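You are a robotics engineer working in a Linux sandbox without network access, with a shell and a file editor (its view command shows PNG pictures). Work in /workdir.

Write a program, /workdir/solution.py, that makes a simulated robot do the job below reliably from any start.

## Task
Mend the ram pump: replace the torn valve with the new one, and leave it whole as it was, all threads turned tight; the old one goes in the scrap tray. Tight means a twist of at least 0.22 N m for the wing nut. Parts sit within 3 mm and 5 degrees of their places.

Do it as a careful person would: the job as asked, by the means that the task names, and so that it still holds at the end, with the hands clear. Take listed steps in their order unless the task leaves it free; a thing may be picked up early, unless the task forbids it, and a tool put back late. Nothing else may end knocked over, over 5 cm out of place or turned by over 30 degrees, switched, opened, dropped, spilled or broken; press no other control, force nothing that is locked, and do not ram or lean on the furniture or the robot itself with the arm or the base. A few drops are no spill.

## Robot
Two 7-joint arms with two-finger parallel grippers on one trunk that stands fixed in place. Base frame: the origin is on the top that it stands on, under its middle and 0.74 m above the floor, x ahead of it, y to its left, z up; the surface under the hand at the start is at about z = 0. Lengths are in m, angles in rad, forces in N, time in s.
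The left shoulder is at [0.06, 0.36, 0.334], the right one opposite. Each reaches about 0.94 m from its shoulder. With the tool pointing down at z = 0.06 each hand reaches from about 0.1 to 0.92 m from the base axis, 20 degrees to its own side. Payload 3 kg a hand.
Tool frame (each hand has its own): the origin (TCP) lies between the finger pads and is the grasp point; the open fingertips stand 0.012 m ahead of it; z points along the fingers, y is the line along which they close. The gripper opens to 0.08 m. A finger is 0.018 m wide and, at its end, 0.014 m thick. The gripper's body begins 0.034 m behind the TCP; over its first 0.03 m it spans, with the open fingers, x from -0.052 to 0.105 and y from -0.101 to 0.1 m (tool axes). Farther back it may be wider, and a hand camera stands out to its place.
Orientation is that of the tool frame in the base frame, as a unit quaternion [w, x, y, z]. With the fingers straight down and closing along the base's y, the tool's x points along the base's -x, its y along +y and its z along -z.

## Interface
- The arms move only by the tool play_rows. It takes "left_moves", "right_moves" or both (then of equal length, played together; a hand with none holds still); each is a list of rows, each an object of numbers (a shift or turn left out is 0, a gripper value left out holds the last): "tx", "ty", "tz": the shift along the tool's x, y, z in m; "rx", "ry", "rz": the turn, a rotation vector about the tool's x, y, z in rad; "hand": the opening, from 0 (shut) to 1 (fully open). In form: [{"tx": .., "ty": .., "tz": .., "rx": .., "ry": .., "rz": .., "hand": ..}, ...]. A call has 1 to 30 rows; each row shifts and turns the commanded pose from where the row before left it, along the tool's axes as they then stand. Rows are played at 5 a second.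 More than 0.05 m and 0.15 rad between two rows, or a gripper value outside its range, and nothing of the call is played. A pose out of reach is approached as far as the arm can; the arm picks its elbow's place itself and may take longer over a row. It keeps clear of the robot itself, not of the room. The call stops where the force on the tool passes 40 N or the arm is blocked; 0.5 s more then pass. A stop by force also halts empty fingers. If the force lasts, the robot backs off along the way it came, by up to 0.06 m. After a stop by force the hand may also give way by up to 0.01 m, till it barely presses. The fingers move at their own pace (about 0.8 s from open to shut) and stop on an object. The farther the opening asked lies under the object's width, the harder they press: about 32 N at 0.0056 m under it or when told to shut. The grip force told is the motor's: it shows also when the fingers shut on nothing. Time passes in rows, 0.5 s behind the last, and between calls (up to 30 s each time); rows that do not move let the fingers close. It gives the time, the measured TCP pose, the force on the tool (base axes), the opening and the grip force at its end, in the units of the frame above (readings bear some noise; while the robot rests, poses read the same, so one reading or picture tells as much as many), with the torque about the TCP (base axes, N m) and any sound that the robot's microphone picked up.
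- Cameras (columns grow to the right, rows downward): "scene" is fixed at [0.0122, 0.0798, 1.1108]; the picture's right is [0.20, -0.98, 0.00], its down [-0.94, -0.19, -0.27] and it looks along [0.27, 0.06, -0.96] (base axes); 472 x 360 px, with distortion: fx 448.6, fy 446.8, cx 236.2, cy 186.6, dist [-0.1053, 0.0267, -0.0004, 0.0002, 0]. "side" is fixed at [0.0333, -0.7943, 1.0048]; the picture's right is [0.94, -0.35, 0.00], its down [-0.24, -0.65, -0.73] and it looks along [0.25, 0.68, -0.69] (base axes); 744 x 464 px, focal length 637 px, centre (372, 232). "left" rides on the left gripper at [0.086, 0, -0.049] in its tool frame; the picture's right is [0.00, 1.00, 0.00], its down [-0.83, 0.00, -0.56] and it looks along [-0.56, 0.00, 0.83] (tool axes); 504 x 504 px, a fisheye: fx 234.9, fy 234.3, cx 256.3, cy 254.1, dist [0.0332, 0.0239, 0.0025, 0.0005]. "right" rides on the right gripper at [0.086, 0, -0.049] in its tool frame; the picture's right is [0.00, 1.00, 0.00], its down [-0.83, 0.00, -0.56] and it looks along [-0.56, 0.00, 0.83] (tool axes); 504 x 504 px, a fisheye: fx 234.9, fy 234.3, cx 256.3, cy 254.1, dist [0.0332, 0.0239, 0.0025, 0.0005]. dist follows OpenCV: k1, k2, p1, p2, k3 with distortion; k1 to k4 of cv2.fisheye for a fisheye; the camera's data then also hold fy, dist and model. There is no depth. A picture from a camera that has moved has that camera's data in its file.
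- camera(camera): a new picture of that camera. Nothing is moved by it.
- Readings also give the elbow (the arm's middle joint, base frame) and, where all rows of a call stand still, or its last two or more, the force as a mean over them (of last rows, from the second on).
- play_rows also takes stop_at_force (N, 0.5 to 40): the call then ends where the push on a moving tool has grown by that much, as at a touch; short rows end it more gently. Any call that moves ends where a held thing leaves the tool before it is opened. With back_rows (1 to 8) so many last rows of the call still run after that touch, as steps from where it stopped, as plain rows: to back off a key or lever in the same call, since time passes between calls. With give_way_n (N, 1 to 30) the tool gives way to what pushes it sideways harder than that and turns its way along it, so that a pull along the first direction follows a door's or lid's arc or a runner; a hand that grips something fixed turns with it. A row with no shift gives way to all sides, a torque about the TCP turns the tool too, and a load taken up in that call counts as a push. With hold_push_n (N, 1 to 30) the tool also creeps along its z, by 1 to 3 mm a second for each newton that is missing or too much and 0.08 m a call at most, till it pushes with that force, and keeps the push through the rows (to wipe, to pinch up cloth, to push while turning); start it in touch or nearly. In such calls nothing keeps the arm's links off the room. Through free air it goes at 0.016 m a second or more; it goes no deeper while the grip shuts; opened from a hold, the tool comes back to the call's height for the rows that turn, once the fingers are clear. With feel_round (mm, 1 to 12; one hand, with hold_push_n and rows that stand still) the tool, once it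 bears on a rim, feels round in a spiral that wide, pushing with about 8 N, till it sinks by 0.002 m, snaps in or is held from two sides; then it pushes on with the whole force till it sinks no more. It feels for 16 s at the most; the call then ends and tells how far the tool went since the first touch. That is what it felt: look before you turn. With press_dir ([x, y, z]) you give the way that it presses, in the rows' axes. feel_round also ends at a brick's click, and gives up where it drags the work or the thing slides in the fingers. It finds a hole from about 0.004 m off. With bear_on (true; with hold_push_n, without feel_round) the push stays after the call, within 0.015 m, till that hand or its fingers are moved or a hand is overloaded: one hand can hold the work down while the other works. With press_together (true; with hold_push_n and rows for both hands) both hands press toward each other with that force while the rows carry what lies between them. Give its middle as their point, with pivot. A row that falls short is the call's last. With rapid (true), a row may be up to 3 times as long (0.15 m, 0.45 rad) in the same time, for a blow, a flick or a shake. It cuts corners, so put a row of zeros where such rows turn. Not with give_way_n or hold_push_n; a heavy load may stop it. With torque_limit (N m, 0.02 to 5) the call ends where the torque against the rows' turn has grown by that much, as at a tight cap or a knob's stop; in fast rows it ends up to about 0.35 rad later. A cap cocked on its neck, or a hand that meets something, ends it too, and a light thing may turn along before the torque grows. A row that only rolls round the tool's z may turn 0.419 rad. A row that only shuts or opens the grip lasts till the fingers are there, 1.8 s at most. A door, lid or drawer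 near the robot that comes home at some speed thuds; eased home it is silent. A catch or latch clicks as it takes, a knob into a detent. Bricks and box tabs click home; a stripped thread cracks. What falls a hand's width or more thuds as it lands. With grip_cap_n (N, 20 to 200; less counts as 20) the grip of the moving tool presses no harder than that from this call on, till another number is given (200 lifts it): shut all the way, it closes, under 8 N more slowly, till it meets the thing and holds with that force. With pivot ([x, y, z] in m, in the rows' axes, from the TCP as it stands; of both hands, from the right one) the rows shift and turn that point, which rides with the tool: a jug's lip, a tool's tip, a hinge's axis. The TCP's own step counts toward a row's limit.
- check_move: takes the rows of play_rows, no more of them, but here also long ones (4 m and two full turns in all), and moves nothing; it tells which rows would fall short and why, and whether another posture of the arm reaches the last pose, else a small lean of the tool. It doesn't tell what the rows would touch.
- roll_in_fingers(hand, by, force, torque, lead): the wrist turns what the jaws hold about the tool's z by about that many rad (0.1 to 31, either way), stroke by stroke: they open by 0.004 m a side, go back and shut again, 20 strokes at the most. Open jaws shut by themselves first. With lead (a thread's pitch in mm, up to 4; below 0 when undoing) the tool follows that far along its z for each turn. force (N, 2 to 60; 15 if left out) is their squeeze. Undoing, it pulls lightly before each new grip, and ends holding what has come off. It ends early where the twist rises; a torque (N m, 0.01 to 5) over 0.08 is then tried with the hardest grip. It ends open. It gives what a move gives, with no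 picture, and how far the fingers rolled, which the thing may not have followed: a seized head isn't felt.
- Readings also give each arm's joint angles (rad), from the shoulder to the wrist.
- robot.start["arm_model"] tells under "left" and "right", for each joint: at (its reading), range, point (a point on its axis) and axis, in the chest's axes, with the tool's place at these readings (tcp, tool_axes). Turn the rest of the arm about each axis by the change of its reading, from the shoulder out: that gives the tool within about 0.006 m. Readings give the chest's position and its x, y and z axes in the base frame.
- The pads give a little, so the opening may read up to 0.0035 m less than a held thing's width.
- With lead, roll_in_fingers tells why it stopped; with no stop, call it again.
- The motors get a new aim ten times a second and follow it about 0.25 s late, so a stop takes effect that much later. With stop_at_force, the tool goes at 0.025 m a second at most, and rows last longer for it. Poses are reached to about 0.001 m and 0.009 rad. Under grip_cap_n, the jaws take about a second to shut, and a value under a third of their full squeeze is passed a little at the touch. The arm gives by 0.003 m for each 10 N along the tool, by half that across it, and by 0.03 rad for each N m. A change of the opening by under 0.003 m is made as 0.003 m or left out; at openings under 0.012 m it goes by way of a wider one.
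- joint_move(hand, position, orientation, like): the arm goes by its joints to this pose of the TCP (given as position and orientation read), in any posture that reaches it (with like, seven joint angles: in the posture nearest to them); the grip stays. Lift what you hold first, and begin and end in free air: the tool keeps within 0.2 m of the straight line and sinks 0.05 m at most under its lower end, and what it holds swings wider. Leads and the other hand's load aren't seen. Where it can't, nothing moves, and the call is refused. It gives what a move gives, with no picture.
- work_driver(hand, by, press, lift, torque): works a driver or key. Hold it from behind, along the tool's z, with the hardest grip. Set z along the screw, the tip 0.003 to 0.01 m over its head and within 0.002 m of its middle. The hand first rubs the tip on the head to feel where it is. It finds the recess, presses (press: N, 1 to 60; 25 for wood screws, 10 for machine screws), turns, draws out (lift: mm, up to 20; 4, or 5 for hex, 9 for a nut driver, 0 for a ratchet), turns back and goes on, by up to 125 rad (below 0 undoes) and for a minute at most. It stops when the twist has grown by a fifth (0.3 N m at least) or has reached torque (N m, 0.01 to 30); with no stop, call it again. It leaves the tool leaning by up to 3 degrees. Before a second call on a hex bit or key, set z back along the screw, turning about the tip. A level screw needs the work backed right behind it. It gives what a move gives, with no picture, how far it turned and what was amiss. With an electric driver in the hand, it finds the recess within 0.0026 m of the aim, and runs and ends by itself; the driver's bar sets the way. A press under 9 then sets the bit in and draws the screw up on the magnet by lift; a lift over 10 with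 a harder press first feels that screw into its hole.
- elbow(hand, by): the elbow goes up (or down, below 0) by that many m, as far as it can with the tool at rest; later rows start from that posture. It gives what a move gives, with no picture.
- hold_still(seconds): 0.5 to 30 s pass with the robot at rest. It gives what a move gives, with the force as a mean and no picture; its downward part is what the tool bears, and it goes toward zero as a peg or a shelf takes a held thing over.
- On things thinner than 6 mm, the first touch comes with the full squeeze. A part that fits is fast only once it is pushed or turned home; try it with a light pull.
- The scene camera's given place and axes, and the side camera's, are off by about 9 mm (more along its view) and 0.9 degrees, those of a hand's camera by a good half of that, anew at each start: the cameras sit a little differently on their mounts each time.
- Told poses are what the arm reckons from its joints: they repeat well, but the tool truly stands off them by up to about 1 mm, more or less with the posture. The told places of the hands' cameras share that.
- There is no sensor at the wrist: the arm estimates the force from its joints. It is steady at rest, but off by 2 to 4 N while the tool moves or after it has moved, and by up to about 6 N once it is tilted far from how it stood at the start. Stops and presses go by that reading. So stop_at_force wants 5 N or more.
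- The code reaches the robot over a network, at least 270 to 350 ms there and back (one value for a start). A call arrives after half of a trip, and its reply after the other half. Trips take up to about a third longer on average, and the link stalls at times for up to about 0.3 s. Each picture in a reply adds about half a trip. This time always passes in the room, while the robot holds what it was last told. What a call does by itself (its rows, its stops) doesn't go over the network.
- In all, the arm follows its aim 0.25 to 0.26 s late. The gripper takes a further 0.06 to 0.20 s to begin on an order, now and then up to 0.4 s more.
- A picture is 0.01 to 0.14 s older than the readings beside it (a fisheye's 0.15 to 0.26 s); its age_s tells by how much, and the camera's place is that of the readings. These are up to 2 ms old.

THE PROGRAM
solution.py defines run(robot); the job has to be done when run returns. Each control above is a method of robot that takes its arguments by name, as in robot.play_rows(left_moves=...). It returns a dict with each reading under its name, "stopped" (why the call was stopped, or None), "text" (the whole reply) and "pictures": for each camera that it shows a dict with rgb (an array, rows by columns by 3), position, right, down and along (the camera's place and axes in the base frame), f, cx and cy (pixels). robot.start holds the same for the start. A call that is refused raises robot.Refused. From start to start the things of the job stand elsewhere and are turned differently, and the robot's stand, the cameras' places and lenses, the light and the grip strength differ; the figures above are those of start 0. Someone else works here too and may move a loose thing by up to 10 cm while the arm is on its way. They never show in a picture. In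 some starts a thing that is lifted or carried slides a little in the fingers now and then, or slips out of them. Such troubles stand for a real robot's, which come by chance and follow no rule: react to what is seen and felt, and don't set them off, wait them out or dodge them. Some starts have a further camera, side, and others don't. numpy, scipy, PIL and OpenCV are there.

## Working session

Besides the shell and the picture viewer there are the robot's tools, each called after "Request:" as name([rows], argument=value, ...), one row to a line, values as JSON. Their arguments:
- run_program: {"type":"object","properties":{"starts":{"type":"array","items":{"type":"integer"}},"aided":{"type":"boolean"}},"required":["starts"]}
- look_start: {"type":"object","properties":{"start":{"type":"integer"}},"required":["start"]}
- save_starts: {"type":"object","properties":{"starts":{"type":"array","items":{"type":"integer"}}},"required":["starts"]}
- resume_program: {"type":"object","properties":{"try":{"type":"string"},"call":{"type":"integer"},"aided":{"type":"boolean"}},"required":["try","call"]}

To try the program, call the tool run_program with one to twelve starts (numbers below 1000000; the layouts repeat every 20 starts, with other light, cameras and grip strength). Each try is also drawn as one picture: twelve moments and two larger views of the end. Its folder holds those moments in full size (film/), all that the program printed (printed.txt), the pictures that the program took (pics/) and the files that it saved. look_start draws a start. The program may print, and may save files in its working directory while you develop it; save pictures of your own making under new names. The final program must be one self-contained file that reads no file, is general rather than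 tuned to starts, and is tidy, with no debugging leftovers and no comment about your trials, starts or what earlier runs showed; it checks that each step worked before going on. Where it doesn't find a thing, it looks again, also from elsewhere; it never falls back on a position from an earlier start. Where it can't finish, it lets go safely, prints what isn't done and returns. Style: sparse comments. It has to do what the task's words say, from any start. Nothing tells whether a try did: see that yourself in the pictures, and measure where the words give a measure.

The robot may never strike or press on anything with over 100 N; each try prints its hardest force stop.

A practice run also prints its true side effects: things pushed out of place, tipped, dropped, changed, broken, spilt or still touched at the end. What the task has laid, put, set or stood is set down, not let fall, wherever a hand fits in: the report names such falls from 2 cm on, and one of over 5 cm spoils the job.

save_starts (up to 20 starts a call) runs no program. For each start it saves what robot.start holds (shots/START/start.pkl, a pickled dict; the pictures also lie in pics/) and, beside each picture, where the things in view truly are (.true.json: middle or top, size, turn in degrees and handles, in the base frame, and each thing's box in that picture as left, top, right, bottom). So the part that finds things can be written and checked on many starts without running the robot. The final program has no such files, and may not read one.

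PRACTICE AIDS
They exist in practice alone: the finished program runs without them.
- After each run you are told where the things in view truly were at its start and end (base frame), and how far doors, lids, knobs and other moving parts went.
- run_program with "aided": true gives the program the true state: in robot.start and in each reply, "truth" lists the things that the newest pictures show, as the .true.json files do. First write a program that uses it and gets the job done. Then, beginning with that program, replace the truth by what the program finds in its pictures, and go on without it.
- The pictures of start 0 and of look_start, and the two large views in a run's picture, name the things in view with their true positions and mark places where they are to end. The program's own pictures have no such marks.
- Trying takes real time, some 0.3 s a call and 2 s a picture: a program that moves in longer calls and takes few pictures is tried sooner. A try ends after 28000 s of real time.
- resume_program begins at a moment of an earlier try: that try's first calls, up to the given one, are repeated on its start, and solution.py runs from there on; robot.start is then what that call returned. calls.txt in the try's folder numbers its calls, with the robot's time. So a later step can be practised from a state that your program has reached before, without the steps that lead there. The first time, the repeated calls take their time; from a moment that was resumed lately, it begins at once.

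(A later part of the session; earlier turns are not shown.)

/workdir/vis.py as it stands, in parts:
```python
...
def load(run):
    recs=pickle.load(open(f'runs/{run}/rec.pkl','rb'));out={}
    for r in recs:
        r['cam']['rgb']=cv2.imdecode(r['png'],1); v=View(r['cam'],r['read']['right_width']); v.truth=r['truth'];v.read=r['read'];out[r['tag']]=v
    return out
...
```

```bash
cd /workdir && cat ba.py && cat shp.py && cat t3.py
```

```text
from vis import *
import sys,itertools
def wood(v):
    f=cv2.GaussianBlur(v.rgb.astype(np.float32),(0,0),1.0)+4
    a=np.log(f[...,0]/f[...,1]);b=np.log(f[...,2]/f[...,1])
    m=(a>0.1)&(b<-0.1);m[310:]=0
    a0,b0=np.median(a[m]),np.median(b[m])
    w=(np.abs(a-a0)<0.12)&(np.abs(b-b0)<0.13);w[300:]=0
    yy,xx=np.mgrid[:504,:504];w&=np.hypot(xx-256,yy-254)<265
    return w.astype(np.float32)
def matches(vs,c,search):
    res=0.001;half=0.3;tops=[]
    for v in vs:
        g=np.log(v.rgb.astype(np.float32).mean(2)+5)
        t,uv=v.top(c,half,res,img=g);w,_=v.top(c,half,res,img=wood(v))
        t=cv2.GaussianBlur(t,(0,0),1.0)-cv2.GaussianBlur(t,(0,0),5)
        sc=np.linalg.norm(np.gradient(uv,axis=0),axis=-1);sc=np.minimum(sc,np.linalg.norm(np.gradient(uv,axis=1),axis=-1))
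        w=cv2.erode(((w>0.9)&(sc>0.3)).astype(np.uint8),np.ones((49,49)),borderValue=0)
        tops.append((t,uv,w))
    out=[];r=18
    for i,j in itertools.combinations(range(len(vs)),2):
        (a,ua,wa),(b,ub,wb)=tops[i],tops[j];m=wa&wb
        m[:r+search+2]=0;m[-r-search-2:]=0;m[:,:r+search+2]=0;m[:,-r-search-2:]=0
        pts=cv2.goodFeaturesToTrack(a,40,0.05,15,mask=m,blockSize=21)
        for x,y in ([] if pts is None else pts[:,0].astype(int)):
            n=cv2.matchTemplate(b[y-r-search:y+r+search+1,x-r-search:x+r+search+1],a[y-r:y+r+1,x-r:x+r+1],cv2.TM_CCOEFF_NORMED)
            py,px=np.unravel_index(n.argmax(),n.shape)
            if n.max()<0.6 or min(px,py)<1 or max(px,py)>=2*search: continue
            q=n[py-1:py+2,px-1:px+2];g=np.array([q[2,1]-q[0,1],q[1,2]-q[1,0]])/2
            xy=(q[2,2]+q[0,0]-q[0,2]-q[2,0])/4
            Hs=-np.array([[q[2,1]+q[0,1]-2*q[1,1],xy],[xy,q[1,2]+q[1,0]-2*q[1,1]]])
            if np.linalg.eigvalsh(Hs)[0]<0.005: continue
            d=np.linalg.solve(Hs,g)+[py-search,px-search]
            P=np.array([c[0]-half+y*res,c[1]-half+x*res,0]);Q=P+[d[0]*res,d[1]*res,0]
            out.append((i,j,vs[i].rays_c(vs[i].proj(P)),vs[j].rays_c(vs[j].proj(Q)),np.linalg.cholesky(Hs/0.05).T))
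    return out
def calib(vs,c,free_z=True,verbose=False):
    x=np.zeros(9)
    for search in (18,6,4):
        for v in vs: v.mount(x)
        M=matches(vs,c,search);I,J,A,B,W=[np.array(k) for k in zip(*M)];told=np.array([v.told for v in vs])
        def f(x):
            T=told@delta(x);n=np.array([x[7],x[8],1])
            def hit(I,A):
                r=np.einsum('nij,nj->ni',T[I,:3,:3],A);o=T[I,:3,3]
                return (o+r*((x[6]-(o-c)@n)/(r@n))[:,None])[:,:2]
            return np.r_[np.einsum('nij,nj->ni',W,hit(I,A)-hit(J,B)).ravel()*1000,x[6]*(1 if free_z else 1e5),x[7:]*300]
        s=least_squares(f,x,loss='cauchy',f_scale=1.5 if search>10 else 0.4,x_scale=0.001);x=s.x
    for v in vs: v.mount(x)
    return x,len(M),np.median(np.abs(s.fun))
if __name__=='__main__':
  C={}
  for s in [0,2,7,9,11,13]:
    V=load(f'012_start{s}');c=np.array(truth(V['c0'],'yoke')[0]['centre']);c[2]=0
    x,n,e=calib(list(V.values()),c);print(s,x*1000,n,e);C[s]=x
    x,n,e=calib([V[k] for k in ['s1','s2','s3','c0','c90','c180','s4']],c,False);print('  ',x*1000,n,e)
  pickle.dump(C,open('calib.pkl','wb'))
from vis import *
from scipy.spatial import ConvexHull
import json
def ring(r,z,x=0,y=0,n=32):
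    a=np.arange(n)*2*np.pi/n
    return np.c_[x+r*np.cos(a),y+r*np.sin(a),np.full(n,z)]
def lathe(*prof,x=0,y=0,n=32): return np.vstack([ring(r,z,x,y,n) for r,z in prof])
def box(x,y,z): return np.array([(a,b,c) for a in x for b in y for c in z],float)
class Shape:
    def __init__(s,solids,marks=(),step=0.001,counts=None):
        s.solids=solids;s.planes=[];rows=[]
        for V in solids:
            h=ConvexHull(V);eq=h.equations
            s.planes.append(np.unique(eq.round(7),axis=0))
            for i,tri in enumerate(h.simplices):
                for k,j in enumerate(h.neighbors[i]):
                    cos=eq[i,:3]@eq[j,:3]
                    if j<i or cos>0.99999: continue
                    a,b=V[np.delete(tri,k)];L=np.linalg.norm(b-a);n=max(1,int(round(L/step)))
                    for t in (np.arange(n)+0.5)/n: rows.append(np.r_[a+t*(b-a),(b-a)/L,eq[i,:3],eq[j,:3],cos<0.8,L/n])
        for r,z,x,up in marks:
            n=max(12,int(2*np.pi*r/step))
            for p in ring(r,z,x,0,n): rows.append(np.r_[p,-p[1]/r,(p[0]-x)/r,0,0,0,up,0,0,up,1,2*np.pi*r/n])
        s.rows=np.array(rows)
    def hides(s,P,eye):
        out=np.zeros(len(P),bool)
        for eq in s.planes:
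            a=P@eq[:,:3].T+eq[:,3]+0.0002;b=eq[:,:3]@eye+eq[:,3]+0.0002
            with np.errstate(divide='ignore',invalid='ignore'): t=a/(a-b)
            lo=np.where((a>0)&(b<=0),t,0).max(1);hi=np.where((a<=0)&(b>0),t,1).min(1)
            out|=(lo<hi)&~((a>0)&(b>0)).any(1)
        return out
    def edges(s,eye):
        r=s.rows;d=eye-r[:,:3]
        a=(d*r[:,6:9]).sum(1)>0;b=(d*r[:,9:12]).sum(1)>0
        r=r[(a!=b)|(a&b&(r[:,12]>0))]
        r=r[~s.hides(r[:,:3],eye)]
        return r[:,:3],r[:,3:6],r[:,13]
def feat(v):
    if not hasattr(v,'ft'):
        f=np.sqrt(cv2.GaussianBlur(v.rgb.astype(np.float32),(0,0),0.7)/255+0.01)
        L=f.mean(2);v.ft=np.dstack([L,2.5*(f[...,0]-f[...,1]),2.5*(f[...,2]-(f[...,0]+f[...,1])/2)])
    return v.ft
def contour(v,shape,T,blockers=()):
    eye=ap(inv(T),v.T[:3,3]);P,D,L=shape.edges(eye);W=ap(T,P)
    keep=np.ones(len(P),bool)
    for sh,Tb in blockers:
        Ti=inv(Tb);keep&=~sh.hides(ap(Ti,W),ap(Ti,v.T[:3,3]))
    u=v.proj(W);t=(v.proj(W+D@T[:3,:3].T*1e-4)-u)*1e4;ln=np.linalg.norm(t,axis=1)+1e-9
    keep&=(np.hypot(*(u-v.c).T)<262)&(u.min(1)>6)&(u[:,0]<497)&(u[:,1]<405)
    return P[keep],u[keep],(np.c_[-t[:,1],t[:,0]]/ln[:,None])[keep],np.minimum(ln*L,2.5)[keep]
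def probe(v,u,n,R):
    s=np.arange(-2*R-3,2*R+4)*0.5
    xy=(u[:,None]+n[:,None]*s[None,:,None]).astype(np.float32)
    pr=cv2.remap(feat(v),xy[...,0],xy[...,1],cv2.INTER_CUBIC,borderMode=cv2.BORDER_REPLICATE)
    g=np.linalg.norm(pr[:,4:]-pr[:,:-4],axis=2);s=s[3:-3]
    l,m,r=g[:,:-2],g[:,1:-1],g[:,2:]
    sc=np.where((m>=l)&(m>r),np.minimum(m,0.12)*np.exp(-0.5*(s/(0.7*R))**2),0)
    k=sc.argmax(1);i=np.arange(len(u));l,m,r=l[i,k],m[i,k],r[i,k]
    off=s[k]+0.25*(r-l)/np.maximum(2*m-l-r,1e-6)*(sc[i,k]>0)
    return off,np.where(sc[i,k]>0,np.clip((m-0.02)/0.05,0,1),0)
def draw(v,items,box,sc):
    x,y,w,h=box;im=cv2.resize(np.clip(v.rgb[y:y+h,x:x+w,::-1]*1.3,0,255).astype(np.uint8),None,fx=sc,fy=sc,interpolation=cv2.INTER_CUBIC)
    for sh,T,bl in items:
        for p in (contour(v,sh,T,bl)[1]-[x,y]+0.5)*sc-0.5:
            if 0<=p[0]<w*sc-1 and 0<=p[1]<h*sc-1: im[int(p[1]):int(p[1])+2,int(p[0]):int(p[0])+2]=(255,255,0)
    return im
def pic(run,n,x=None,w=0.08,h='right'):
    p=json.load(open(f'runs/{run}/pics/{n:03d}_{h}.json'));p['rgb']=cv2.imread(f'runs/{run}/pics/{n:03d}_{h}.png')[...,::-1].copy()
    v=View(p,w)
    if x is not None: v.mount(x)
    return v
def at(x,y,z,yaw=0): return H(rv([0,0,np.radians(yaw)]),(x,y,z))
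CAL=pickle.load(open('calib.pkl','rb'))
from scipy.spatial import cKDTree
def dimfit(scene,p0,radii=(4,3,2,2,1.5),prior=0.02):
    """scene(p)-> list of (view,shape,T,blockers); p in mm / deg"""
    p=np.array(p0,float)
    for R in radii:
        tg=[]
        for v,sh,T,bl in scene(p):
            P,u,n,L=contour(v,sh,T,bl);off,w=probe(v,u,n,R);k=w>0
            tg.append(((u+n*off[:,None])[k],n[k],np.sqrt(w*L)[k],u[k]))
        def res(p):
            out=[]
            for (v,sh,T,bl),(q,n,w,u0) in zip(scene(p),tg):
                P,u,m,L=contour(v,sh,T,bl)
                t=cKDTree(np.c_[u,3*(m[:,0]**2-m[:,1]**2),6*m[:,0]*m[:,1]]);d,i=t.query(np.c_[u0,3*(n[:,0]**2-n[:,1]**2),6*n[:,0]*n[:,1]])
                sg=np.sign((m[i]*n).sum(1));out.append(((q-u[i])*m[i]).sum(1)*sg)
            return np.concatenate(out)
        r=res(p);w0=np.concatenate([t[2] for t in tg])
        J=np.array([(res(p+0.1*e)-r)/0.1 for e in np.eye(len(p))]).T
        J[np.abs(J)>6]=0;d=np.zeros(len(p))
        for _ in range(8):
            e=r+J@d;w=w0**2/(1+(e/(0.3*R))**2)
            A=(J.T*w)@J+prior*np.eye(len(p));d=-np.linalg.solve(A,(J.T*w)@r+prior*(p-p0))
        p=p+d
    return p,np.median(np.abs(e))
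class Lines(Shape):
    def __init__(s,segs,step=0.0007):
        rows=[];s.planes=[]
        for a,b in segs:
            a,b=np.array(a),np.array(b);L=np.linalg.norm(b-a);n=12
            for t in (np.arange(n)+0.5)/n: rows.append(np.r_[a+t*(b-a),(b-a)/L,L/n])
        s.rows=np.array(rows)
    def edges(s,eye): return s.rows[:,:3],s.rows[:,3:6],s.rows[:,6]
def flines(w):
    a=w/2;S=[]
    for s in (1,-1):
        S+=[((.009,s*(a+.003),.0093),(.009,s*(a+.011),.0093)),((.009,s*(a+.0095),.008),(.009,s*(a+.0096),-.004)),((.007,s*(a+.0085),-.006),(-.007,s*(a+.0085),-.006)),((-.0082,s*(a+.002),-.006),(-.0082,s*(a+.007),-.006))]
    return Lines(S)
def fsolid(w):
    a=w/2-0.0003;S=[]
    for s in (1,-1):
        S+=[box((-.0095,.0095),(s*a,s*(a+.0145)),(-.0065,.0115)),np.vstack([box((-.0095,.0095),(s*(a+.008),s*(a+.0145)),(-.006,)),box((-.011,.011),(s*(a+.016),s*(a+.027)),(-.03,))])]
    return Shape(S,step=1)
from shp import *
from ba import matches
C={}
for s in CAL:
    V=load(f'012_start{s}');vs=list(V.values());x=CAL[s].copy();c=np.array(truth(V['c0'],'yoke')[0]['centre']);c[2]=0
    for v in vs: v.mount(x)
    M=matches(vs,c,4);I,J,A,B,W=[np.array(k) for k in zip(*M)];told=np.array([v.told for v in vs])
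    for it in range(3):
        d,e=dimfit(lambda d:[(v,flines(v.width),v.tool@at(*d/1000),()) for v in vs],[0,0,0])
        x[:3]-=MOUNT[:3,:3].T@d/1000
        def f(y):
            x2=np.r_[x[:3],y];T=told@delta(x2);n=np.array([x2[7],x2[8],1])
            def hit(I,A):
                r=np.einsum('nij,nj->ni',T[I,:3,:3],A);o=T[I,:3,3]
                return (o+r*((x2[6]-(o-c)@n)/(r@n))[:,None])[:,:2]
            return np.r_[np.einsum('nij,nj->ni',W,hit(I,A)-hit(J,B)).ravel()*1000,x2[7:]*300]
        r=least_squares(f,x[3:],loss='cauchy',f_scale=0.4,x_scale=0.001);x[3:]=r.x
        for v in vs: v.mount(x)
    print(s,x*1000,d,np.median(np.abs(r.fun)));C[s]=x
pickle.dump(C,open('calib2.pkl','wb'))
```

```bash
cd /workdir && cat t4.py && cat solution.py && cat tab.py && python3 tab.py && cat mont.py crop.py
```

```text
from shp import *
CAL=pickle.load(open('calib2.pkl','rb'));x=CAL[0]
def nut(p):
    r0,r1,h,b,t,tip,zl,zt,ri,zi,zb=np.array(p)/1000
    W=[np.array([(s*r,y,z) for r,z in ((0.006,zb),(tip,zl),(tip,zt),(ri,zt),(0.006,zi)) for y in (-t,t)]) for s in (1,-1)]
    return Shape([lathe((r0,0),(r1,h))]+W,[(b,h,0,1),(b,0,0,-1)],0.0007)
N0=[8.5,7.5,12,4.2,1.6,20,13,21,13,10,2]
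def pose(q): return H(rv(np.radians(q[3:6]))@rv([0,0,np.pi/2]),q[:3]/1000)
vs=[pic('002_start0',15,x),pic('002_start0',13,x),pic('002_start0',17,x),pic('002_start0',20,x)]
V=load('012_start0')
for k in ('c0','c90','c180','c-70','t2','t4'): V[k].mount(x);vs.append(V[k])
hand=[pic('005_start0',n,x,0.0393) for n in (112,115,117,119)]
F=fsolid(0.0393)
def scene(p):
    sh=nut(p[:11]);o=[]
    for v in vs: o.append((v,sh,at(*(np.array([370,65,192])+p[11:14])/1000,90),()))
    for v in hand: o.append((v,sh,v.tool@H(np.diag([-1,1,-1]))@pose(np.r_[p[14:17]+[0,0,-16.3],p[17:20]]),[(F,v.tool)]))
    return o
p,e=dimfit(scene,N0+[0]*9,radii=(5,4,3,2,2,1.5));print(p,e)
S=scene(p);r=[]
for i in (0,3,5,10,12,13):
    v,sh,T,bl=S[i];u=v.proj(ap(T,np.array([0,0,0.011]))).astype(int)
    r.append(draw(v,[(sh,T,bl)],(u[0]-55,u[1]-35,110,70),4))
cv2.imwrite('m0.png',np.vstack([np.hstack(r[:3]),np.hstack(r[3:])]))
rows=r[3:]
def show(S,idx,z,hw=(55,35),sc=4):
    for i in idx:
        v,sh,T,bl=S[i];u=v.proj(ap(T,np.array([0,0,z]))).astype(int)
        rows.append(cv2.resize(draw(v,[(sh,T,bl)],(u[0]-hw[0],u[1]-hw[1],2*hw[0],2*hw[1]),sc),(440,280),interpolation=cv2.INTER_AREA))
FL=H(np.diag([-1,1,-1]))
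def valve(p):
    R,t,r,h,b=np.array(p)/1000
    return Shape([lathe((R,0),(R,t)),lathe((r,t),(r,h))],[(b,h,0,1),(b,0,0,-1)],0.0007)
vs=[pic('002_start0',n,x) for n in (22,24,27,29)];hand=[pic('009_start0',n,x,0.0102) for n in (264,267)];F=fsolid(0.0102)
def scene(p):
    sh=valve(p[:5])
    return [(v,sh,at(*(np.array([263,118,0])+p[5:8])/1000),()) for v in vs]+[(v,sh,v.tool@FL@at(*(p[8:11]+[0,0,-21])/1000),[(F,v.tool)]) for v in hand]
p,e=dimfit(scene,[18,4,7.8,22,3.3]+[0]*6,radii=(5,4,3,2,2,1.5));print('valve',p,e);show(scene(p),(2,3,4),0.011,(66,42))
def yoke(p):
    L,W,h,d,r,R=np.array(p)/1000
    return Shape([box((-L,L),(-W,W),(0,h))],[(r,h,d,1),(r,h,-d,1),(R,h,0,1)])
vs=[pic('008_start0',n,x) for n in (209,)];hand=[pic('008_start0',n,x,0.0297) for n in (202,)];F=fsolid(0.0297)
def scene(p):
    sh=yoke(np.r_[70,15,10,p[:3]])
    return [(v,sh,at(*(np.array([171,50,0])+p[3:6])/1000,90+p[6]),()) for v in vs]+[(v,sh,v.tool@FL@H(rv(np.radians(p[10:13])),(p[7:10]+[0,0,-13.7])/1000),[(F,v.tool)]) for v in hand]
p,e=dimfit(scene,[55,5,9.5]+[0]*10,radii=(5,4,3,2,2,1.5));print('yoke',p,e);show(scene(p),(0,1),0.01,(176,112),2)
def dome(p):
    R,t,r,h,r1,r2,r3,k,k2=np.array(p)/1000
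    return Shape([lathe((R,0),(R,t)),lathe((r,t),(r,h),(r1,0.102),(r2,0.108),(r3,0.112)),lathe((k,0.112),(k,0.122),(k2,0.124))],step=0.0015)
vs=[pic('008_start0',n,x) for n in (213,215)];hand=[pic('008_start0',n,x,0.057) for n in (220,222)];F=fsolid(0.057);v3=pic('008_start0',230,x)
def scene(p):
    sh=dome(p[:9])
    return [(v,sh,at(*(np.array([370,120,70])+p[9:12])/1000),()) for v in vs]+[(v,sh,v.tool@FL@H(rv(np.radians(np.r_[p[15:17],0])),(p[12:15]+[0,0,-95.5])/1000),[(F,v.tool)]) for v in hand]+[(v3,sh,at(*(np.array([200,-102,0])+np.r_[p[17:19],0])/1000),())]
p,e=dimfit(scene,[35,8,29,94,27,21,12,9,7.5]+[0]*10,radii=(5,4,3,2,2,1.5));print('dome',p,e);show(scene(p),(0,2,4),0.07,(187,119),2)
def seat(p):
    R,t,r,h,ri,pr,ph=np.array(p)/1000
    return Shape([lathe((R,-t),(R,0)),lathe((r,0),(r,h)),lathe((pr,0),(pr,ph-0.002),(pr*0.5,ph))],[(ri,h,0,1)])
vs=[pic('009_start0',n,x) for n in (264,)]+[pic('008_start0',n,x) for n in (233,235,239,241)]
def scene(p):
    sh=seat(p[:7]);return [(v,sh,at(*(np.array([370,120,70])+np.r_[p[7:9],0])/1000),()) for v in vs]
p,e=dimfit(scene,[41,10,24,5,20,3,24]+[0]*2,radii=(5,4,3,2,2,1.5));print('seat',p,e);show(scene(p),(0,),0.0,(110,70),3)
cv2.imwrite('m0.png',np.vstack([np.hstack(rows[i:i+3]) for i in range(0,12,3)]))
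import numpy as np, pickle
from scipy.spatial.transform import Rotation as Rot
def Rq(q): return Rot.from_quat([q[1],q[2],q[3],q[0]]).as_matrix()
DOWN=np.diag([-1.,1,-1])
def Rz(a): return Rot.from_rotvec([0,0,a]).as_matrix()
def Ry(a): return Rot.from_rotvec([0,a,0]).as_matrix()
def Rx(a): return Rot.from_rotvec([a,0,0]).as_matrix()
CAM=np.array([0.086,0,-0.049])
class Arm:
    def __init__(s,robot,h):
        s.r=robot; s.h=h; s.last=robot.start; s.n=0
    @property
    def p(s): return np.array(s.last[s.h+'_position'])
    @property
    def R(s): return Rq(s.last[s.h+'_orientation'])
    def rows(s,p0,R0,p,R,step=0.04,turn=0.14,hand=None):
        rv=Rot.from_matrix(R0.T@R).as_rotvec()
        n=max(1,int(np.ceil(max(np.linalg.norm(p-p0)/step,np.linalg.norm(rv)/turn))))
        out=[];Rc=R0
        for i in range(n):
            t=Rc.T@(p-p0)/n
            d=dict(tx=t[0],ty=t[1],tz=t[2],rx=rv[0]/n,ry=rv[1]/n,rz=rv[2]/n)
            d={k:float(v) for k,v in d.items()}
            if hand is not None: d['hand']=hand
            out.append(d); Rc=Rc@Rot.from_rotvec(rv/n).as_matrix()
        return out
    def play(s,rows,**k):
        for i in range(0,len(rows),30):
            s.last=s.r.play_rows(**{s.h+'_moves':rows[i:i+30]},**k)
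            if s.last['stopped']: print('STOPPED',s.last['stopped']); break
        return s.last
    def go(s,p,R=None,step=0.04,hand=None,**k):
        R=s.R if R is None else R
        r=s.play(s.rows(s.p,s.R,np.array(p,float),R,step,hand=hand),**k)
        s.say('go')
        return r
    def say(s,t):
        l=s.last;h=s.h
        print(t,l['clock'],l[h+'_position'],l[h+'_orientation'],'F',l[h+'_force'],'M',l[h+'_moment'],'w',l[h+'_width'],l[h+'_grip_force'],l[h+'_joint angles'])
    def pic(s):
        r=s.r.camera(camera=s.h); return r['pictures'][s.h]
    def short(s,t,name=None):
        l=s.last;h=s.h
        yaw=np.degrees(np.arctan2(-s.R[1,0],-s.R[0,0]))
        tr=[(x['name'],x['centre'],x['yaw'],x['tilt']) for x in l.get('truth',[]) if name and x['name'] in name and 'centre' in x]
        print(t,l['clock'],l[h+'_position'],'yaw %.1f'%yaw,'F',l[h+'_force'],'M',l[h+'_moment'],'w',l[h+'_width'],l[h+'_grip_force'],l['stopped'],tr, [k+str(l[k]) for k in l if 'sound' in k or 'heard' in k])
    def grip(s,w,n=1,**k):
        return s.play([dict(hand=w/0.08)]*n,**k)
    def mv(s,p,R=None,step=0.04,hand=None,**k):
        R=s.R if R is None else R
        return s.play(s.rows(s.p,s.R,np.array(p,float),R,step,hand=hand),**k)
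import builtins
_f=open('log.txt','w')
def print(*a): builtins.print(*a,file=_f,flush=True)
def nut(a,k=1): return [(t['centre'][2],t['yaw'],t['tilt']) for t in a.last['truth'] if t['name']=='wing nut'][k]
def extra(a): return [l for l in a.last['text'].split('\n') if not l.startswith(('left','right','chest','clock'))]
def yaw(a): return round(float(np.degrees(np.arctan2(-a.R[1,0],-a.R[0,0]))),1)
def T(a,n): return [(t['centre'],t['yaw'],t['tilt'],t['size'],t['foot_top_z']) for t in a.last['truth'] if n in t['name'] and 'centre' in t]
def Y(d): return Rz(np.radians(d))@DOWN
import cv2
REC=[]
def shot(a,tag):
    a.play([{}]*2)
    r=a.r.camera(camera=a.h); p=dict(r['pictures'][a.h]); rgb=p.pop('rgb')
    REC.append(dict(tag=tag,cam=p,png=cv2.imencode('.png',rgb)[1],truth=r.get('truth'),read={k:v for k,v in a.last.items() if k not in('pictures','text','truth')}))
    pickle.dump(REC,open('rec.pkl','wb'))
def run(robot):
    a=Arm(robot,'right'); b=Arm(robot,'left')
    c=np.array([t['centre'] for t in robot.start['truth'] if t['name']=='yoke bar'][0]); c[2]=0
    b.mv([0.33,0.58,0.48],DOWN)
    a.mv([0.30,-0.22,0.42],Y(0)); shot(a,'s1')
    a.mv([0.27,0.08,0.42],Y(0),hand=0.5); shot(a,'s2')
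    a.mv(c+[0.06,0,0.40],Y(0),hand=1); shot(a,'s3')
    a.mv(c+[0,0,0.27],Y(0),hand=0.7); shot(a,'c0')
    a.mv(c+[0,0,0.27],Y(90),hand=0.25); shot(a,'c90')
    a.mv(c+[0,0,0.27],Y(179),hand=1); shot(a,'c180')
    a.mv(c+[0.04,-0.15,0.40],Y(170),hand=0.5); shot(a,'s4')
    a.mv(c+[0.0,-0.05,0.30],Rx(0.5)@Y(90)); shot(a,'t1')
    a.mv(c+[0.0,0.03,0.30],Rx(-0.45)@Y(90),hand=0); shot(a,'t2')
    a.mv(c+[0.03,0,0.30],Ry(0.45)@Y(0),hand=1); shot(a,'t3')
    a.mv(c+[-0.03,0,0.28],Ry(-0.4)@Y(0)); shot(a,'t4')
    a.mv(c+[0,0,0.28],Y(-70)); shot(a,'c-70')
import json,glob,pickle
for s in range(20):
    th={}
    for f in glob.glob(f'shots/{s}/pics/*.true.json'):
        for t in json.load(open(f))['things']:
            k=(t['name'],tuple(t.get('centre',t.get('top'))))
            th[k]=t
    d=pickle.load(open(f'shots/{s}/start.pkl','rb'))
    print('==',s,list(d['pictures']),d['left_position'],d['right_position'],d['chest position'],d['chest axes'][0], d['pictures']['scene']['position'])
    for k,t in sorted(th.items()):
        print('   ',k,t['size'],t['yaw'],t.get('foot_top_z'))
== 0 ['scene', 'right', 'left', 'side'] [0.5035, 0.3806, 0.4266] [0.4074, -0.0487, 0.4623] [0.0, 0.0, 0.3339] [1.0, -0.0004, 0.0] [0.0122 0.0798 1.1108]
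    ('air dome', (0.37, 0.12, 0.132)) [0.07, 0.07, 0.124] -90.0 [0.07, 0.194]
    ('leaflet', (0.551, 0.419, 0.133)) [0.42, 0.193, 0.265] -79.0 [0.0, 0.265]
    ('new valve', (0.263, 0.118, 0.011)) [0.036, 0.036, 0.022] -72.0 [0.0, 0.022]
    ('ram scrap', (0.316, -0.123, 0.004)) [0.12, 0.09] -68.0 None
    ('tin oiler', (0.5, -0.08, 0.088)) [0.072, 0.072, 0.177] -86.0 [0.0, 0.177]
    ('wing nut', (0.37, 0.065, 0.202)) [0.04, 0.017, 0.021] -90.0 [0.192, 0.213]
    ('wing nut', (0.37, 0.175, 0.202)) [0.04, 0.017, 0.021] -90.0 [0.192, 0.213]
    ('yoke bar', (0.37, 0.12, 0.187)) [0.14, 0.03, 0.01] -90.0 [0.182, 0.192]
== 1 ['scene', 'right', 'left', 'side'] [0.5242, 0.2916, 0.4363] [0.5527, -0.1956, 0.4321] [-0.0, 0.0001, 0.334] [1.0, 0.0, 0.0] [0.0217 0.0195 1.2122]
    ('air dome', (0.37, 0.07, 0.132)) [0.07, 0.07, 0.124] -90.0 [0.07, 0.194]
    ('leaflet', (0.611, 0.37, 0.133)) [0.42, 0.193, 0.265] -105.0 [0.0, 0.265]
    ('new valve', (0.264, -0.103, 0.011)) [0.036, 0.036, 0.022] 59.0 [0.0, 0.022]
    ('ram scrap', (0.405, -0.276, 0.004)) [0.12, 0.09] -103.0 None
    ('tin oiler', (0.5, -0.13, 0.088)) [0.072, 0.072, 0.177] -86.0 [0.0, 0.177]
    ('wing nut', (0.37, 0.015, 0.202)) [0.04, 0.017, 0.021] -90.0 [0.192, 0.213]
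    ('wing nut', (0.37, 0.125, 0.202)) [0.04, 0.017, 0.021] -90.0 [0.192, 0.213]
    ('yoke bar', (0.37, 0.07, 0.187)) [0.14, 0.03, 0.01] -90.0 [0.182, 0.192]
== 2 ['scene', 'right', 'left', 'side'] [0.5936, 0.2823, 0.3975] [0.5233, -0.1891, 0.4749] [0.0, -0.0, 0.3341] [1.0, -0.0004, 0.0] [-0.0762  0.1808  1.0968]
    ('air dome', (0.37, 0.07, 0.132)) [0.07, 0.07, 0.124] -90.0 [0.07, 0.194]
    ('leaflet', (0.653, 0.259, 0.133)) [0.42, 0.193, 0.265] -100.0 [0.0, 0.265]
    ('new valve', (0.217, -0.065, 0.011)) [0.036, 0.036, 0.022] 17.0 [0.0, 0.022]
    ('ram scrap', (0.359, -0.141, 0.004)) [0.12, 0.09] 174.0 None
    ('tin oiler', (0.5, -0.13, 0.088)) [0.072, 0.072, 0.177] -86.0 [0.0, 0.177]
    ('wing nut', (0.37, 0.015, 0.202)) [0.04, 0.017, 0.021] -90.0 [0.192, 0.213]
    ('wing nut', (0.37, 0.125, 0.202)) [0.04, 0.017, 0.021] -90.0 [0.192, 0.213]
    ('yoke bar', (0.37, 0.07, 0.187)) [0.14, 0.03, 0.01] -90.0 [0.182, 0.192]
== 3 ['scene', 'right', 'left', 'side'] [0.4356, 0.4576, 0.4008] [0.4847, 0.0267, 0.498] [-0.0, -0.0, 0.3341] [1.0, -0.0004, 0.0] [-0.106   0.0652  1.0851]
    ('air dome', (0.32, 0.17, 0.132)) [0.07, 0.07, 0.124] -90.0 [0.07, 0.194]
    ('leaflet', (0.505, 0.364, 0.133)) [0.42, 0.193, 0.265] -86.0 [0.0, 0.265]
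    ('new valve', (0.142, 0.106, 0.011)) [0.036, 0.036, 0.022] 94.0 [0.0, 0.022]
    ('ram scrap', (0.26, -0.091, 0.004)) [0.12, 0.09] -62.0 None
    ('wing nut', (0.32, 0.115, 0.202)) [0.04, 0.017, 0.021] -90.0 [0.192, 0.213]
    ('wing nut', (0.32, 0.225, 0.202)) [0.04, 0.017, 0.021] -90.0 [0.192, 0.213]
    ('yoke bar', (0.32, 0.17, 0.187)) [0.14, 0.03, 0.01] -90.0 [0.182, 0.192]
== 4 ['scene', 'right', 'left', 'side'] [0.5648, 0.3186, 0.4251] [0.5597, -0.097, 0.3953] [-0.0001, -0.0, 0.3338] [1.0, 0.0, 0.0] [-0.1134  0.0991  1.1572]
    ('air dome', (0.32, 0.07, 0.132)) [0.07, 0.07, 0.124] -90.0 [0.07, 0.194]
    ('leaflet', (0.607, 0.356, 0.133)) [0.42, 0.193, 0.265] -96.0 [0.0, 0.265]
    ('new valve', (0.206, 0.055, 0.011)) [0.036, 0.036, 0.022] -102.0 [0.0, 0.022]
    ('ram scrap', (0.116, -0.146, 0.004)) [0.12, 0.09] -34.0 None
    ('tin oiler', (0.45, -0.13, 0.088)) [0.072, 0.072, 0.177] -86.0 [0.0, 0.177]
    ('wing nut', (0.32, 0.015, 0.202)) [0.04, 0.017, 0.021] -90.0 [0.192, 0.213]
    ('wing nut', (0.32, 0.125, 0.202)) [0.04, 0.017, 0.021] -90.0 [0.192, 0.213]
    ('yoke bar', (0.32, 0.07, 0.187)) [0.14, 0.03, 0.01] -90.0 [0.182, 0.192]
== 5 ['scene', 'right', 'left', 'side'] [0.5886, 0.1518, 0.4542] [0.449, -0.2866, 0.4319] [0.0, -0.0001, 0.3339] [1.0, -0.0004, 0.0] [ 0.0263 -0.0731  1.1197]
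    ('air dome', (0.32, 0.02, 0.132)) [0.07, 0.07, 0.124] -90.0 [0.07, 0.194]
    ('leaflet', (0.623, 0.212, 0.133)) [0.42, 0.193, 0.265] -88.0 [0.0, 0.265]
    ('new valve', (0.215, -0.079, 0.011)) [0.036, 0.036, 0.022] -25.0 [0.0, 0.022]
    ('ram scrap', (0.249, -0.242, 0.004)) [0.12, 0.09] -114.0 None
    ('tin oiler', (0.45, -0.18, 0.088)) [0.072, 0.072, 0.177] -86.0 [0.0, 0.177]
    ('wing nut', (0.32, -0.035, 0.202)) [0.04, 0.017, 0.021] -90.0 [0.192, 0.213]
    ('wing nut', (0.32, 0.075, 0.202)) [0.04, 0.017, 0.021] -90.0 [0.192, 0.213]
    ('yoke bar', (0.32, 0.02, 0.187)) [0.14, 0.03, 0.01] -90.0 [0.182, 0.192]
== 6 ['scene', 'right', 'left', 'side'] [0.4697, 0.2133, 0.4369] [0.5439, -0.1246, 0.4271] [-0.0, 0.0, 0.334] [1.0, 0.0, 0.0] [ 0.0493 -0.0283  1.2101]
    ('air dome', (0.37, 0.12, 0.132)) [0.07, 0.07, 0.124] -90.0 [0.07, 0.194]
    ('new valve', (0.285, -0.195, 0.011)) [0.036, 0.036, 0.022] -20.0 [0.0, 0.022]
    ('ram scrap', (0.431, -0.223, 0.004)) [0.12, 0.09] -118.0 None
    ('scrap tray', (0.431, -0.223, 0.014)) [0.13, 0.1, 0.028] -118.0 [0.0, 0.028]
    ('tin oiler', (0.5, -0.08, 0.088)) [0.072, 0.072, 0.177] -86.0 [0.0, 0.177]
    ('wing nut', (0.37, 0.065, 0.202)) [0.04, 0.017, 0.021] -90.0 [0.192, 0.213]
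    ('wing nut', (0.37, 0.175, 0.202)) [0.04, 0.017, 0.021] -90.0 [0.192, 0.213]
    ('yoke bar', (0.37, 0.12, 0.187)) [0.14, 0.03, 0.01] -90.0 [0.182, 0.192]
== 7 ['scene', 'right', 'left', 'side'] [0.3636, 0.3727, 0.4494] [0.4786, 0.0785, 0.4543] [0.0, -0.0001, 0.334] [1.0, -0.0004, 0.0] [-0.1391  0.1169  1.1349]
    ('air dome', (0.27, 0.22, 0.132)) [0.07, 0.07, 0.124] -90.0 [0.07, 0.194]
    ('leaflet', (0.49, 0.451, 0.133)) [0.42, 0.193, 0.265] -104.0 [0.0, 0.265]
    ('new valve', (0.2, -0.044, 0.011)) [0.036, 0.036, 0.022] 165.0 [0.0, 0.022]
    ('ram scrap', (0.354, -0.147, 0.004)) [0.12, 0.09] -68.0 None
    ('tin oiler', (0.4, 0.02, 0.088)) [0.072, 0.072, 0.177] -86.0 [0.0, 0.177]
    ('wing nut', (0.27, 0.165, 0.202)) [0.04, 0.017, 0.021] -90.0 [0.192, 0.213]
    ('wing nut', (0.27, 0.275, 0.202)) [0.04, 0.017, 0.021] -90.0 [0.192, 0.213]
    ('yoke bar', (0.27, 0.22, 0.187)) [0.14, 0.03, 0.01] -90.0 [0.182, 0.192]
== 8 ['scene', 'right', 'left', 'side'] [0.5599, 0.3501, 0.4111] [0.4831, -0.0454, 0.4309] [0.0, -0.0002, 0.3342] [1.0, 0.0, 0.0] [0.097  0.1013 1.1735]
    ('air dome', (0.37, 0.12, 0.132)) [0.07, 0.07, 0.124] -90.0 [0.07, 0.194]
    ('leaflet', (0.62, 0.287, 0.133)) [0.42, 0.193, 0.265] -99.0 [0.0, 0.265]
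    ('new valve', (0.241, 0.016, 0.011)) [0.036, 0.036, 0.022] -52.0 [0.0, 0.022]
    ('ram scrap', (0.127, -0.091, 0.004)) [0.12, 0.09] -11.0 None
    ('tin oiler', (0.5, -0.08, 0.088)) [0.072, 0.072, 0.177] -86.0 [0.0, 0.177]
    ('wing nut', (0.37, 0.065, 0.202)) [0.04, 0.017, 0.021] -90.0 [0.192, 0.213]
    ('wing nut', (0.37, 0.175, 0.202)) [0.04, 0.017, 0.021] -90.0 [0.192, 0.213]
    ('yoke bar', (0.37, 0.12, 0.187)) [0.14, 0.03, 0.01] -90.0 [0.182, 0.192]
== 9 ['scene', 'right', 'left', 'side'] [0.5223, 0.3146, 0.4751] [0.5735, -0.3607, 0.39] [0.0001, 0.0001, 0.3343] [1.0, 0.0, 0.0] [0.3764 0.1308 1.2691]
    ('air dome', (0.27, 0.07, 0.132)) [0.07, 0.07, 0.124] -90.0 [0.07, 0.194]
    ('leaflet', (0.454, 0.436, 0.133)) [0.42, 0.193, 0.265] -93.0 [0.0, 0.265]
    ('new valve', (0.401, -0.044, 0.011)) [0.036, 0.036, 0.022] -125.0 [0.0, 0.022]
    ('ram scrap', (0.2, -0.259, 0.004)) [0.12, 0.09] -121.0 None
    ('wing nut', (0.27, 0.015, 0.202)) [0.04, 0.017, 0.021] -90.0 [0.192, 0.213]
    ('wing nut', (0.27, 0.125, 0.202)) [0.04, 0.017, 0.021] -90.0 [0.192, 0.213]
    ('yoke bar', (0.27, 0.07, 0.187)) [0.14, 0.03, 0.01] -90.0 [0.182, 0.192]
== 10 ['scene', 'right', 'left', 'side'] [0.4411, 0.3845, 0.394] [0.407, -0.0527, 0.4678] [0.0, -0.0, 0.3342] [1.0, -0.0004, 0.0] [-0.1461  0.1601  1.1116]
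    ('air dome', (0.27, 0.12, 0.132)) [0.07, 0.07, 0.124] -90.0 [0.07, 0.194]
    ('leaflet', (0.472, 0.393, 0.133)) [0.42, 0.193, 0.265] -78.0 [0.0, 0.265]
    ('new valve', (0.107, 0.118, 0.011)) [0.036, 0.036, 0.022] -169.0 [0.0, 0.022]
    ('ram scrap', (0.262, -0.15, 0.004)) [0.12, 0.09] -61.0 None
    ('tin oiler', (0.4, -0.08, 0.088)) [0.072, 0.072, 0.177] -86.0 [0.0, 0.177]
    ('wing nut', (0.27, 0.065, 0.202)) [0.04, 0.017, 0.021] -90.0 [0.192, 0.213]
    ('wing nut', (0.27, 0.175, 0.202)) [0.04, 0.017, 0.021] -90.0 [0.192, 0.213]
    ('yoke bar', (0.27, 0.12, 0.187)) [0.14, 0.03, 0.01] -90.0 [0.182, 0.192]
== 11 ['scene', 'right', 'left', 'side'] [0.4162, 0.5456, 0.4596] [0.4818, 0.056, 0.3944] [-0.0001, -0.0001, 0.334] [1.0, -0.0004, 0.0] [-0.0483  0.1231  1.1268]
    ('air dome', (0.37, 0.17, 0.132)) [0.07, 0.07, 0.124] -90.0 [0.07, 0.194]
    ('leaflet', (0.597, 0.481, 0.133)) [0.42, 0.193, 0.265] -96.0 [0.0, 0.265]
    ('new valve', (0.474, 0.162, 0.011)) [0.036, 0.036, 0.022] 88.0 [0.0, 0.022]
    ('ram scrap', (0.118, 0.106, 0.004)) [0.12, 0.09] 74.0 None
    ('tin oiler', (0.5, -0.03, 0.088)) [0.072, 0.072, 0.177] -86.0 [0.0, 0.177]
    ('wing nut', (0.37, 0.115, 0.202)) [0.04, 0.017, 0.021] -90.0 [0.192, 0.213]
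    ('wing nut', (0.37, 0.225, 0.202)) [0.04, 0.017, 0.021] -90.0 [0.192, 0.213]
    ('yoke bar', (0.37, 0.17, 0.187)) [0.14, 0.03, 0.01] -90.0 [0.182, 0.192]
== 12 ['scene', 'right', 'left', 'side'] [0.524, 0.2901, 0.4341] [0.4694, -0.1217, 0.4841] [-0.0001, -0.0001, 0.3339] [1.0, -0.0004, 0.0] [-0.0203  0.1314  1.0995]
    ('air dome', (0.32, 0.07, 0.132)) [0.07, 0.07, 0.124] -90.0 [0.07, 0.194]
    ('leaflet', (0.5, 0.339, 0.133)) [0.42, 0.193, 0.265] -86.0 [0.0, 0.265]
    ('new valve', (0.363, -0.119, 0.011)) [0.036, 0.036, 0.022] -154.0 [0.0, 0.022]
    ('ram scrap', (0.176, 0.053, 0.004)) [0.12, 0.09] 3.0 None
    ('wing nut', (0.32, 0.015, 0.202)) [0.04, 0.017, 0.021] -90.0 [0.192, 0.213]
    ('wing nut', (0.32, 0.125, 0.202)) [0.04, 0.017, 0.021] -90.0 [0.192, 0.213]
    ('yoke bar', (0.32, 0.07, 0.187)) [0.14, 0.03, 0.01] -90.0 [0.182, 0.192]
== 13 ['scene', 'right', 'left', 'side'] [0.5441, 0.3159, 0.3915] [0.5262, -0.1164, 0.4385] [0.0, 0.0, 0.334] [1.0, 0.0, 0.0] [-0.2498 -0.0713  1.5045]
    ('air dome', (0.27, 0.12, 0.132)) [0.07, 0.07, 0.124] -90.0 [0.07, 0.194]
    ('leaflet', (0.482, 0.517, 0.133)) [0.42, 0.193, 0.265] -106.0 [0.0, 0.265]
    ('new valve', (0.132, -0.074, 0.011)) [0.036, 0.036, 0.022] 72.0 [0.0, 0.022]
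    ('ram scrap', (0.307, -0.225, 0.004)) [0.12, 0.09] -97.0 None
    ('tin oiler', (0.4, -0.08, 0.088)) [0.072, 0.072, 0.177] -86.0 [0.0, 0.177]
    ('wing nut', (0.27, 0.065, 0.202)) [0.04, 0.017, 0.021] -90.0 [0.192, 0.213]
    ('wing nut', (0.27, 0.175, 0.202)) [0.04, 0.017, 0.021] -90.0 [0.192, 0.213]
    ('yoke bar', (0.27, 0.12, 0.187)) [0.14, 0.03, 0.01] -90.0 [0.182, 0.192]
== 14 ['scene', 'right', 'left', 'side'] [0.5018, 0.4587, 0.3884] [0.4848, -0.012, 0.4165] [-0.0, 0.0001, 0.334] [1.0, -0.0004, 0.0] [0.1886 0.1385 1.1814]
    ('air dome', (0.32, 0.17, 0.132)) [0.07, 0.07, 0.124] -90.0 [0.07, 0.194]
    ('leaflet', (0.536, 0.391, 0.133)) [0.42, 0.193, 0.265] -101.0 [0.0, 0.265]
    ('new valve', (0.338, -0.036, 0.011)) [0.036, 0.036, 0.022] -54.0 [0.0, 0.022]
    ('ram scrap', (0.422, -0.184, 0.004)) [0.12, 0.09] -63.0 None
    ('scrap tray', (0.422, -0.184, 0.014)) [0.13, 0.1, 0.028] -63.0 [0.0, 0.028]
    ('tin oiler', (0.45, -0.03, 0.088)) [0.072, 0.072, 0.177] -86.0 [0.0, 0.177]
    ('wing nut', (0.32, 0.115, 0.202)) [0.04, 0.017, 0.021] -90.0 [0.192, 0.213]
    ('wing nut', (0.32, 0.225, 0.202)) [0.04, 0.017, 0.021] -90.0 [0.192, 0.213]
    ('yoke bar', (0.32, 0.17, 0.187)) [0.14, 0.03, 0.01] -90.0 [0.182, 0.192]
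== 15 ['scene', 'right', 'left', 'side'] [0.5217, 0.407, 0.4692] [0.4063, -0.0578, 0.472] [-0.0, 0.0001, 0.3339] [1.0, -0.0004, 0.0] [0.0064 0.2149 1.208 ]
    ('air dome', (0.37, 0.17, 0.132)) [0.07, 0.07, 0.124] -90.0 [0.07, 0.194]
    ('leaflet', (0.582, 0.529, 0.133)) [0.42, 0.193, 0.265] -93.0 [0.0, 0.265]
    ('new valve', (0.308, -0.049, 0.011)) [0.036, 0.036, 0.022] 90.0 [0.0, 0.022]
    ('ram scrap', (0.446, -0.199, 0.004)) [0.12, 0.09] -95.0 None
    ('wing nut', (0.37, 0.115, 0.202)) [0.04, 0.017, 0.021] -90.0 [0.192, 0.213]
    ('wing nut', (0.37, 0.225, 0.202)) [0.04, 0.017, 0.021] -90.0 [0.192, 0.213]
    ('yoke bar', (0.37, 0.17, 0.187)) [0.14, 0.03, 0.01] -90.0 [0.182, 0.192]
== 16 ['scene', 'right', 'left', 'side'] [0.5222, 0.2685, 0.4761] [0.5863, -0.1381, 0.4677] [0.0002, 0.0001, 0.3339] [1.0, 0.0, 0.0] [0.1347 0.065  1.2701]
    ('air dome', (0.37, 0.12, 0.132)) [0.07, 0.07, 0.124] -90.0 [0.07, 0.194]
    ('new valve', (0.256, -0.068, 0.011)) [0.036, 0.036, 0.022] 100.0 [0.0, 0.022]
    ('ram scrap', (0.491, -0.227, 0.004)) [0.12, 0.09] -80.0 None
    ('tin oiler', (0.5, -0.08, 0.088)) [0.072, 0.072, 0.177] -86.0 [0.0, 0.177]
    ('wing nut', (0.37, 0.065, 0.202)) [0.04, 0.017, 0.021] -90.0 [0.192, 0.213]
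    ('wing nut', (0.37, 0.175, 0.202)) [0.04, 0.017, 0.021] -90.0 [0.192, 0.213]
    ('yoke bar', (0.37, 0.12, 0.187)) [0.14, 0.03, 0.01] -90.0 [0.182, 0.192]
== 17 ['scene', 'right', 'left', 'side'] [0.5067, 0.4715, 0.4321] [0.484, -0.0234, 0.4643] [-0.0, 0.0, 0.334] [1.0, -0.0004, 0.0] [-0.0019  0.069   1.2353]
    ('air dome', (0.32, 0.17, 0.132)) [0.07, 0.07, 0.124] -90.0 [0.07, 0.194]
    ('leaflet', (0.621, 0.415, 0.133)) [0.42, 0.193, 0.265] -91.0 [0.0, 0.265]
    ('new valve', (0.146, 0.092, 0.011)) [0.036, 0.036, 0.022] 77.0 [0.0, 0.022]
    ('ram scrap', (0.37, -0.208, 0.004)) [0.12, 0.09] -75.0 None
    ('tin oiler', (0.45, -0.03, 0.088)) [0.072, 0.072, 0.177] -86.0 [0.0, 0.177]
    ('wing nut', (0.32, 0.115, 0.202)) [0.04, 0.017, 0.021] -90.0 [0.192, 0.213]
    ('wing nut', (0.32, 0.225, 0.202)) [0.04, 0.017, 0.021] -90.0 [0.192, 0.213]
    ('yoke bar', (0.32, 0.17, 0.187)) [0.14, 0.03, 0.01] -90.0 [0.182, 0.192]
== 18 ['scene', 'right', 'left', 'side'] [0.3957, 0.3961, 0.4036] [0.4843, 0.0266, 0.464] [-0.0001, 0.0001, 0.334] [1.0, -0.0004, 0.0] [ 0.0991 -0.0468  1.1369]
    ('air dome', (0.32, 0.17, 0.132)) [0.07, 0.07, 0.124] -90.0 [0.07, 0.194]
    ('leaflet', (0.554, 0.346, 0.133)) [0.42, 0.193, 0.265] -70.0 [0.0, 0.265]
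    ('new valve', (0.164, 0.152, 0.011)) [0.036, 0.036, 0.022] 171.0 [0.0, 0.022]
    ('ram scrap', (0.303, -0.187, 0.004)) [0.12, 0.09] -83.0 None
    ('tin oiler', (0.45, -0.03, 0.088)) [0.072, 0.072, 0.177] -86.0 [0.0, 0.177]
    ('wing nut', (0.32, 0.115, 0.202)) [0.04, 0.017, 0.021] -90.0 [0.192, 0.213]
    ('wing nut', (0.32, 0.225, 0.202)) [0.04, 0.017, 0.021] -90.0 [0.192, 0.213]
    ('yoke bar', (0.32, 0.17, 0.187)) [0.14, 0.03, 0.01] -90.0 [0.182, 0.192]
== 19 ['scene', 'right', 'left', 'side'] [0.554, 0.4241, 0.4873] [0.4089, -0.0366, 0.4687] [0.0001, 0.0001, 0.334] [1.0, -0.0004, 0.0] [-0.0786  0.1289  1.1164]
    ('air dome', (0.32, 0.12, 0.132)) [0.07, 0.07, 0.124] -90.0 [0.07, 0.194]
    ('leaflet', (0.573, 0.349, 0.133)) [0.42, 0.193, 0.265] -80.0 [0.0, 0.265]
    ('new valve', (0.21, 0.111, 0.011)) [0.036, 0.036, 0.022] -129.0 [0.0, 0.022]
    ('ram scrap', (0.288, -0.176, 0.004)) [0.12, 0.09] -61.0 None
    ('tin oiler', (0.45, -0.08, 0.088)) [0.072, 0.072, 0.177] -86.0 [0.0, 0.177]
    ('wing nut', (0.32, 0.065, 0.202)) [0.04, 0.017, 0.021] -90.0 [0.192, 0.213]
    ('wing nut', (0.32, 0.175, 0.202)) [0.04, 0.017, 0.021] -90.0 [0.192, 0.213]
    ('yoke bar', (0.32, 0.12, 0.187)) [0.14, 0.03, 0.01] -90.0 [0.182, 0.192]
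import sys,cv2,numpy as np
out=sys.argv[1]; cols=int(sys.argv[2]); sc=float(sys.argv[3]); fs=sys.argv[4:]
ims=[]
for f in fs:
    i=cv2.imread(f); i=cv2.resize(i,None,fx=sc,fy=sc,interpolation=cv2.INTER_CUBIC if sc>1 else cv2.INTER_AREA)
    cv2.putText(i,f.split('/')[-1][:-4],(3,14),0,0.5,(0,255,255),1); ims.append(i)
H=max(i.shape[0] for i in ims); W=max(i.shape[1] for i in ims)
M=np.zeros((H*((len(ims)+cols-1)//cols),W*cols,3),np.uint8)
for k,i in enumerate(ims): M[k//cols*H:k//cols*H+i.shape[0],k%cols*W:k%cols*W+i.shape[1]]=i
cv2.imwrite(out,M)
import sys,cv2,numpy as np
out=sys.argv[1]; cols=int(sys.argv[2]); sc=float(sys.argv[3]); x,y,w,h=map(int,sys.argv[4].split(',')); fs=sys.argv[5:]
ims=[]
for f in fs:
    i=cv2.imread(f)[y:y+h,x:x+w]; i=np.clip(i*1.3,0,255).astype(np.uint8); i=cv2.resize(i,None,fx=sc,fy=sc,interpolation=cv2.INTER_CUBIC if sc>1 else cv2.INTER_AREA)
    cv2.putText(i,f.split('/')[1][:14]+' '+f.split('/')[-1][:-4],(3,14),0,0.45,(0,255,255),1); ims.append(i)
H=max(i.shape[0] for i in ims); W=max(i.shape[1] for i in ims)
M=np.zeros((H*((len(ims)+cols-1)//cols),W*cols,3),np.uint8)
for k,i in enumerate(ims): M[k//cols*H:k//cols*H+i.shape[0],k%cols*W:k%cols*W+i.shape[1]]=i
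cv2.imwrite(out,M)
```

```bash
cd /workdir && cat > /tmp/a.py <<'E'
import sys;sys.path.insert(0,'/workdir')
from vis import *
ims=[]
for s in [0,7,11]:
    V=load(f'012_start{s}')
    ims.append(np.hstack([cv2.resize(V[k].rgb[:420,:,::-1],None,fx=0.8,fy=0.8,interpolation=cv2.INTER_AREA) for k in ('s1','s2','s3','c0')]))
cv2.imwrite('m0.png',np.vstack(ims))
E
python3 /tmp/a.py; ls runs
```

```text
002_start0
003_start0
004_start0
005_start0
006_start0
007_start0
008_start0
009_start0
010_start0
012_start0
012_start11
012_start13
012_start2
012_start7
012_start9
```

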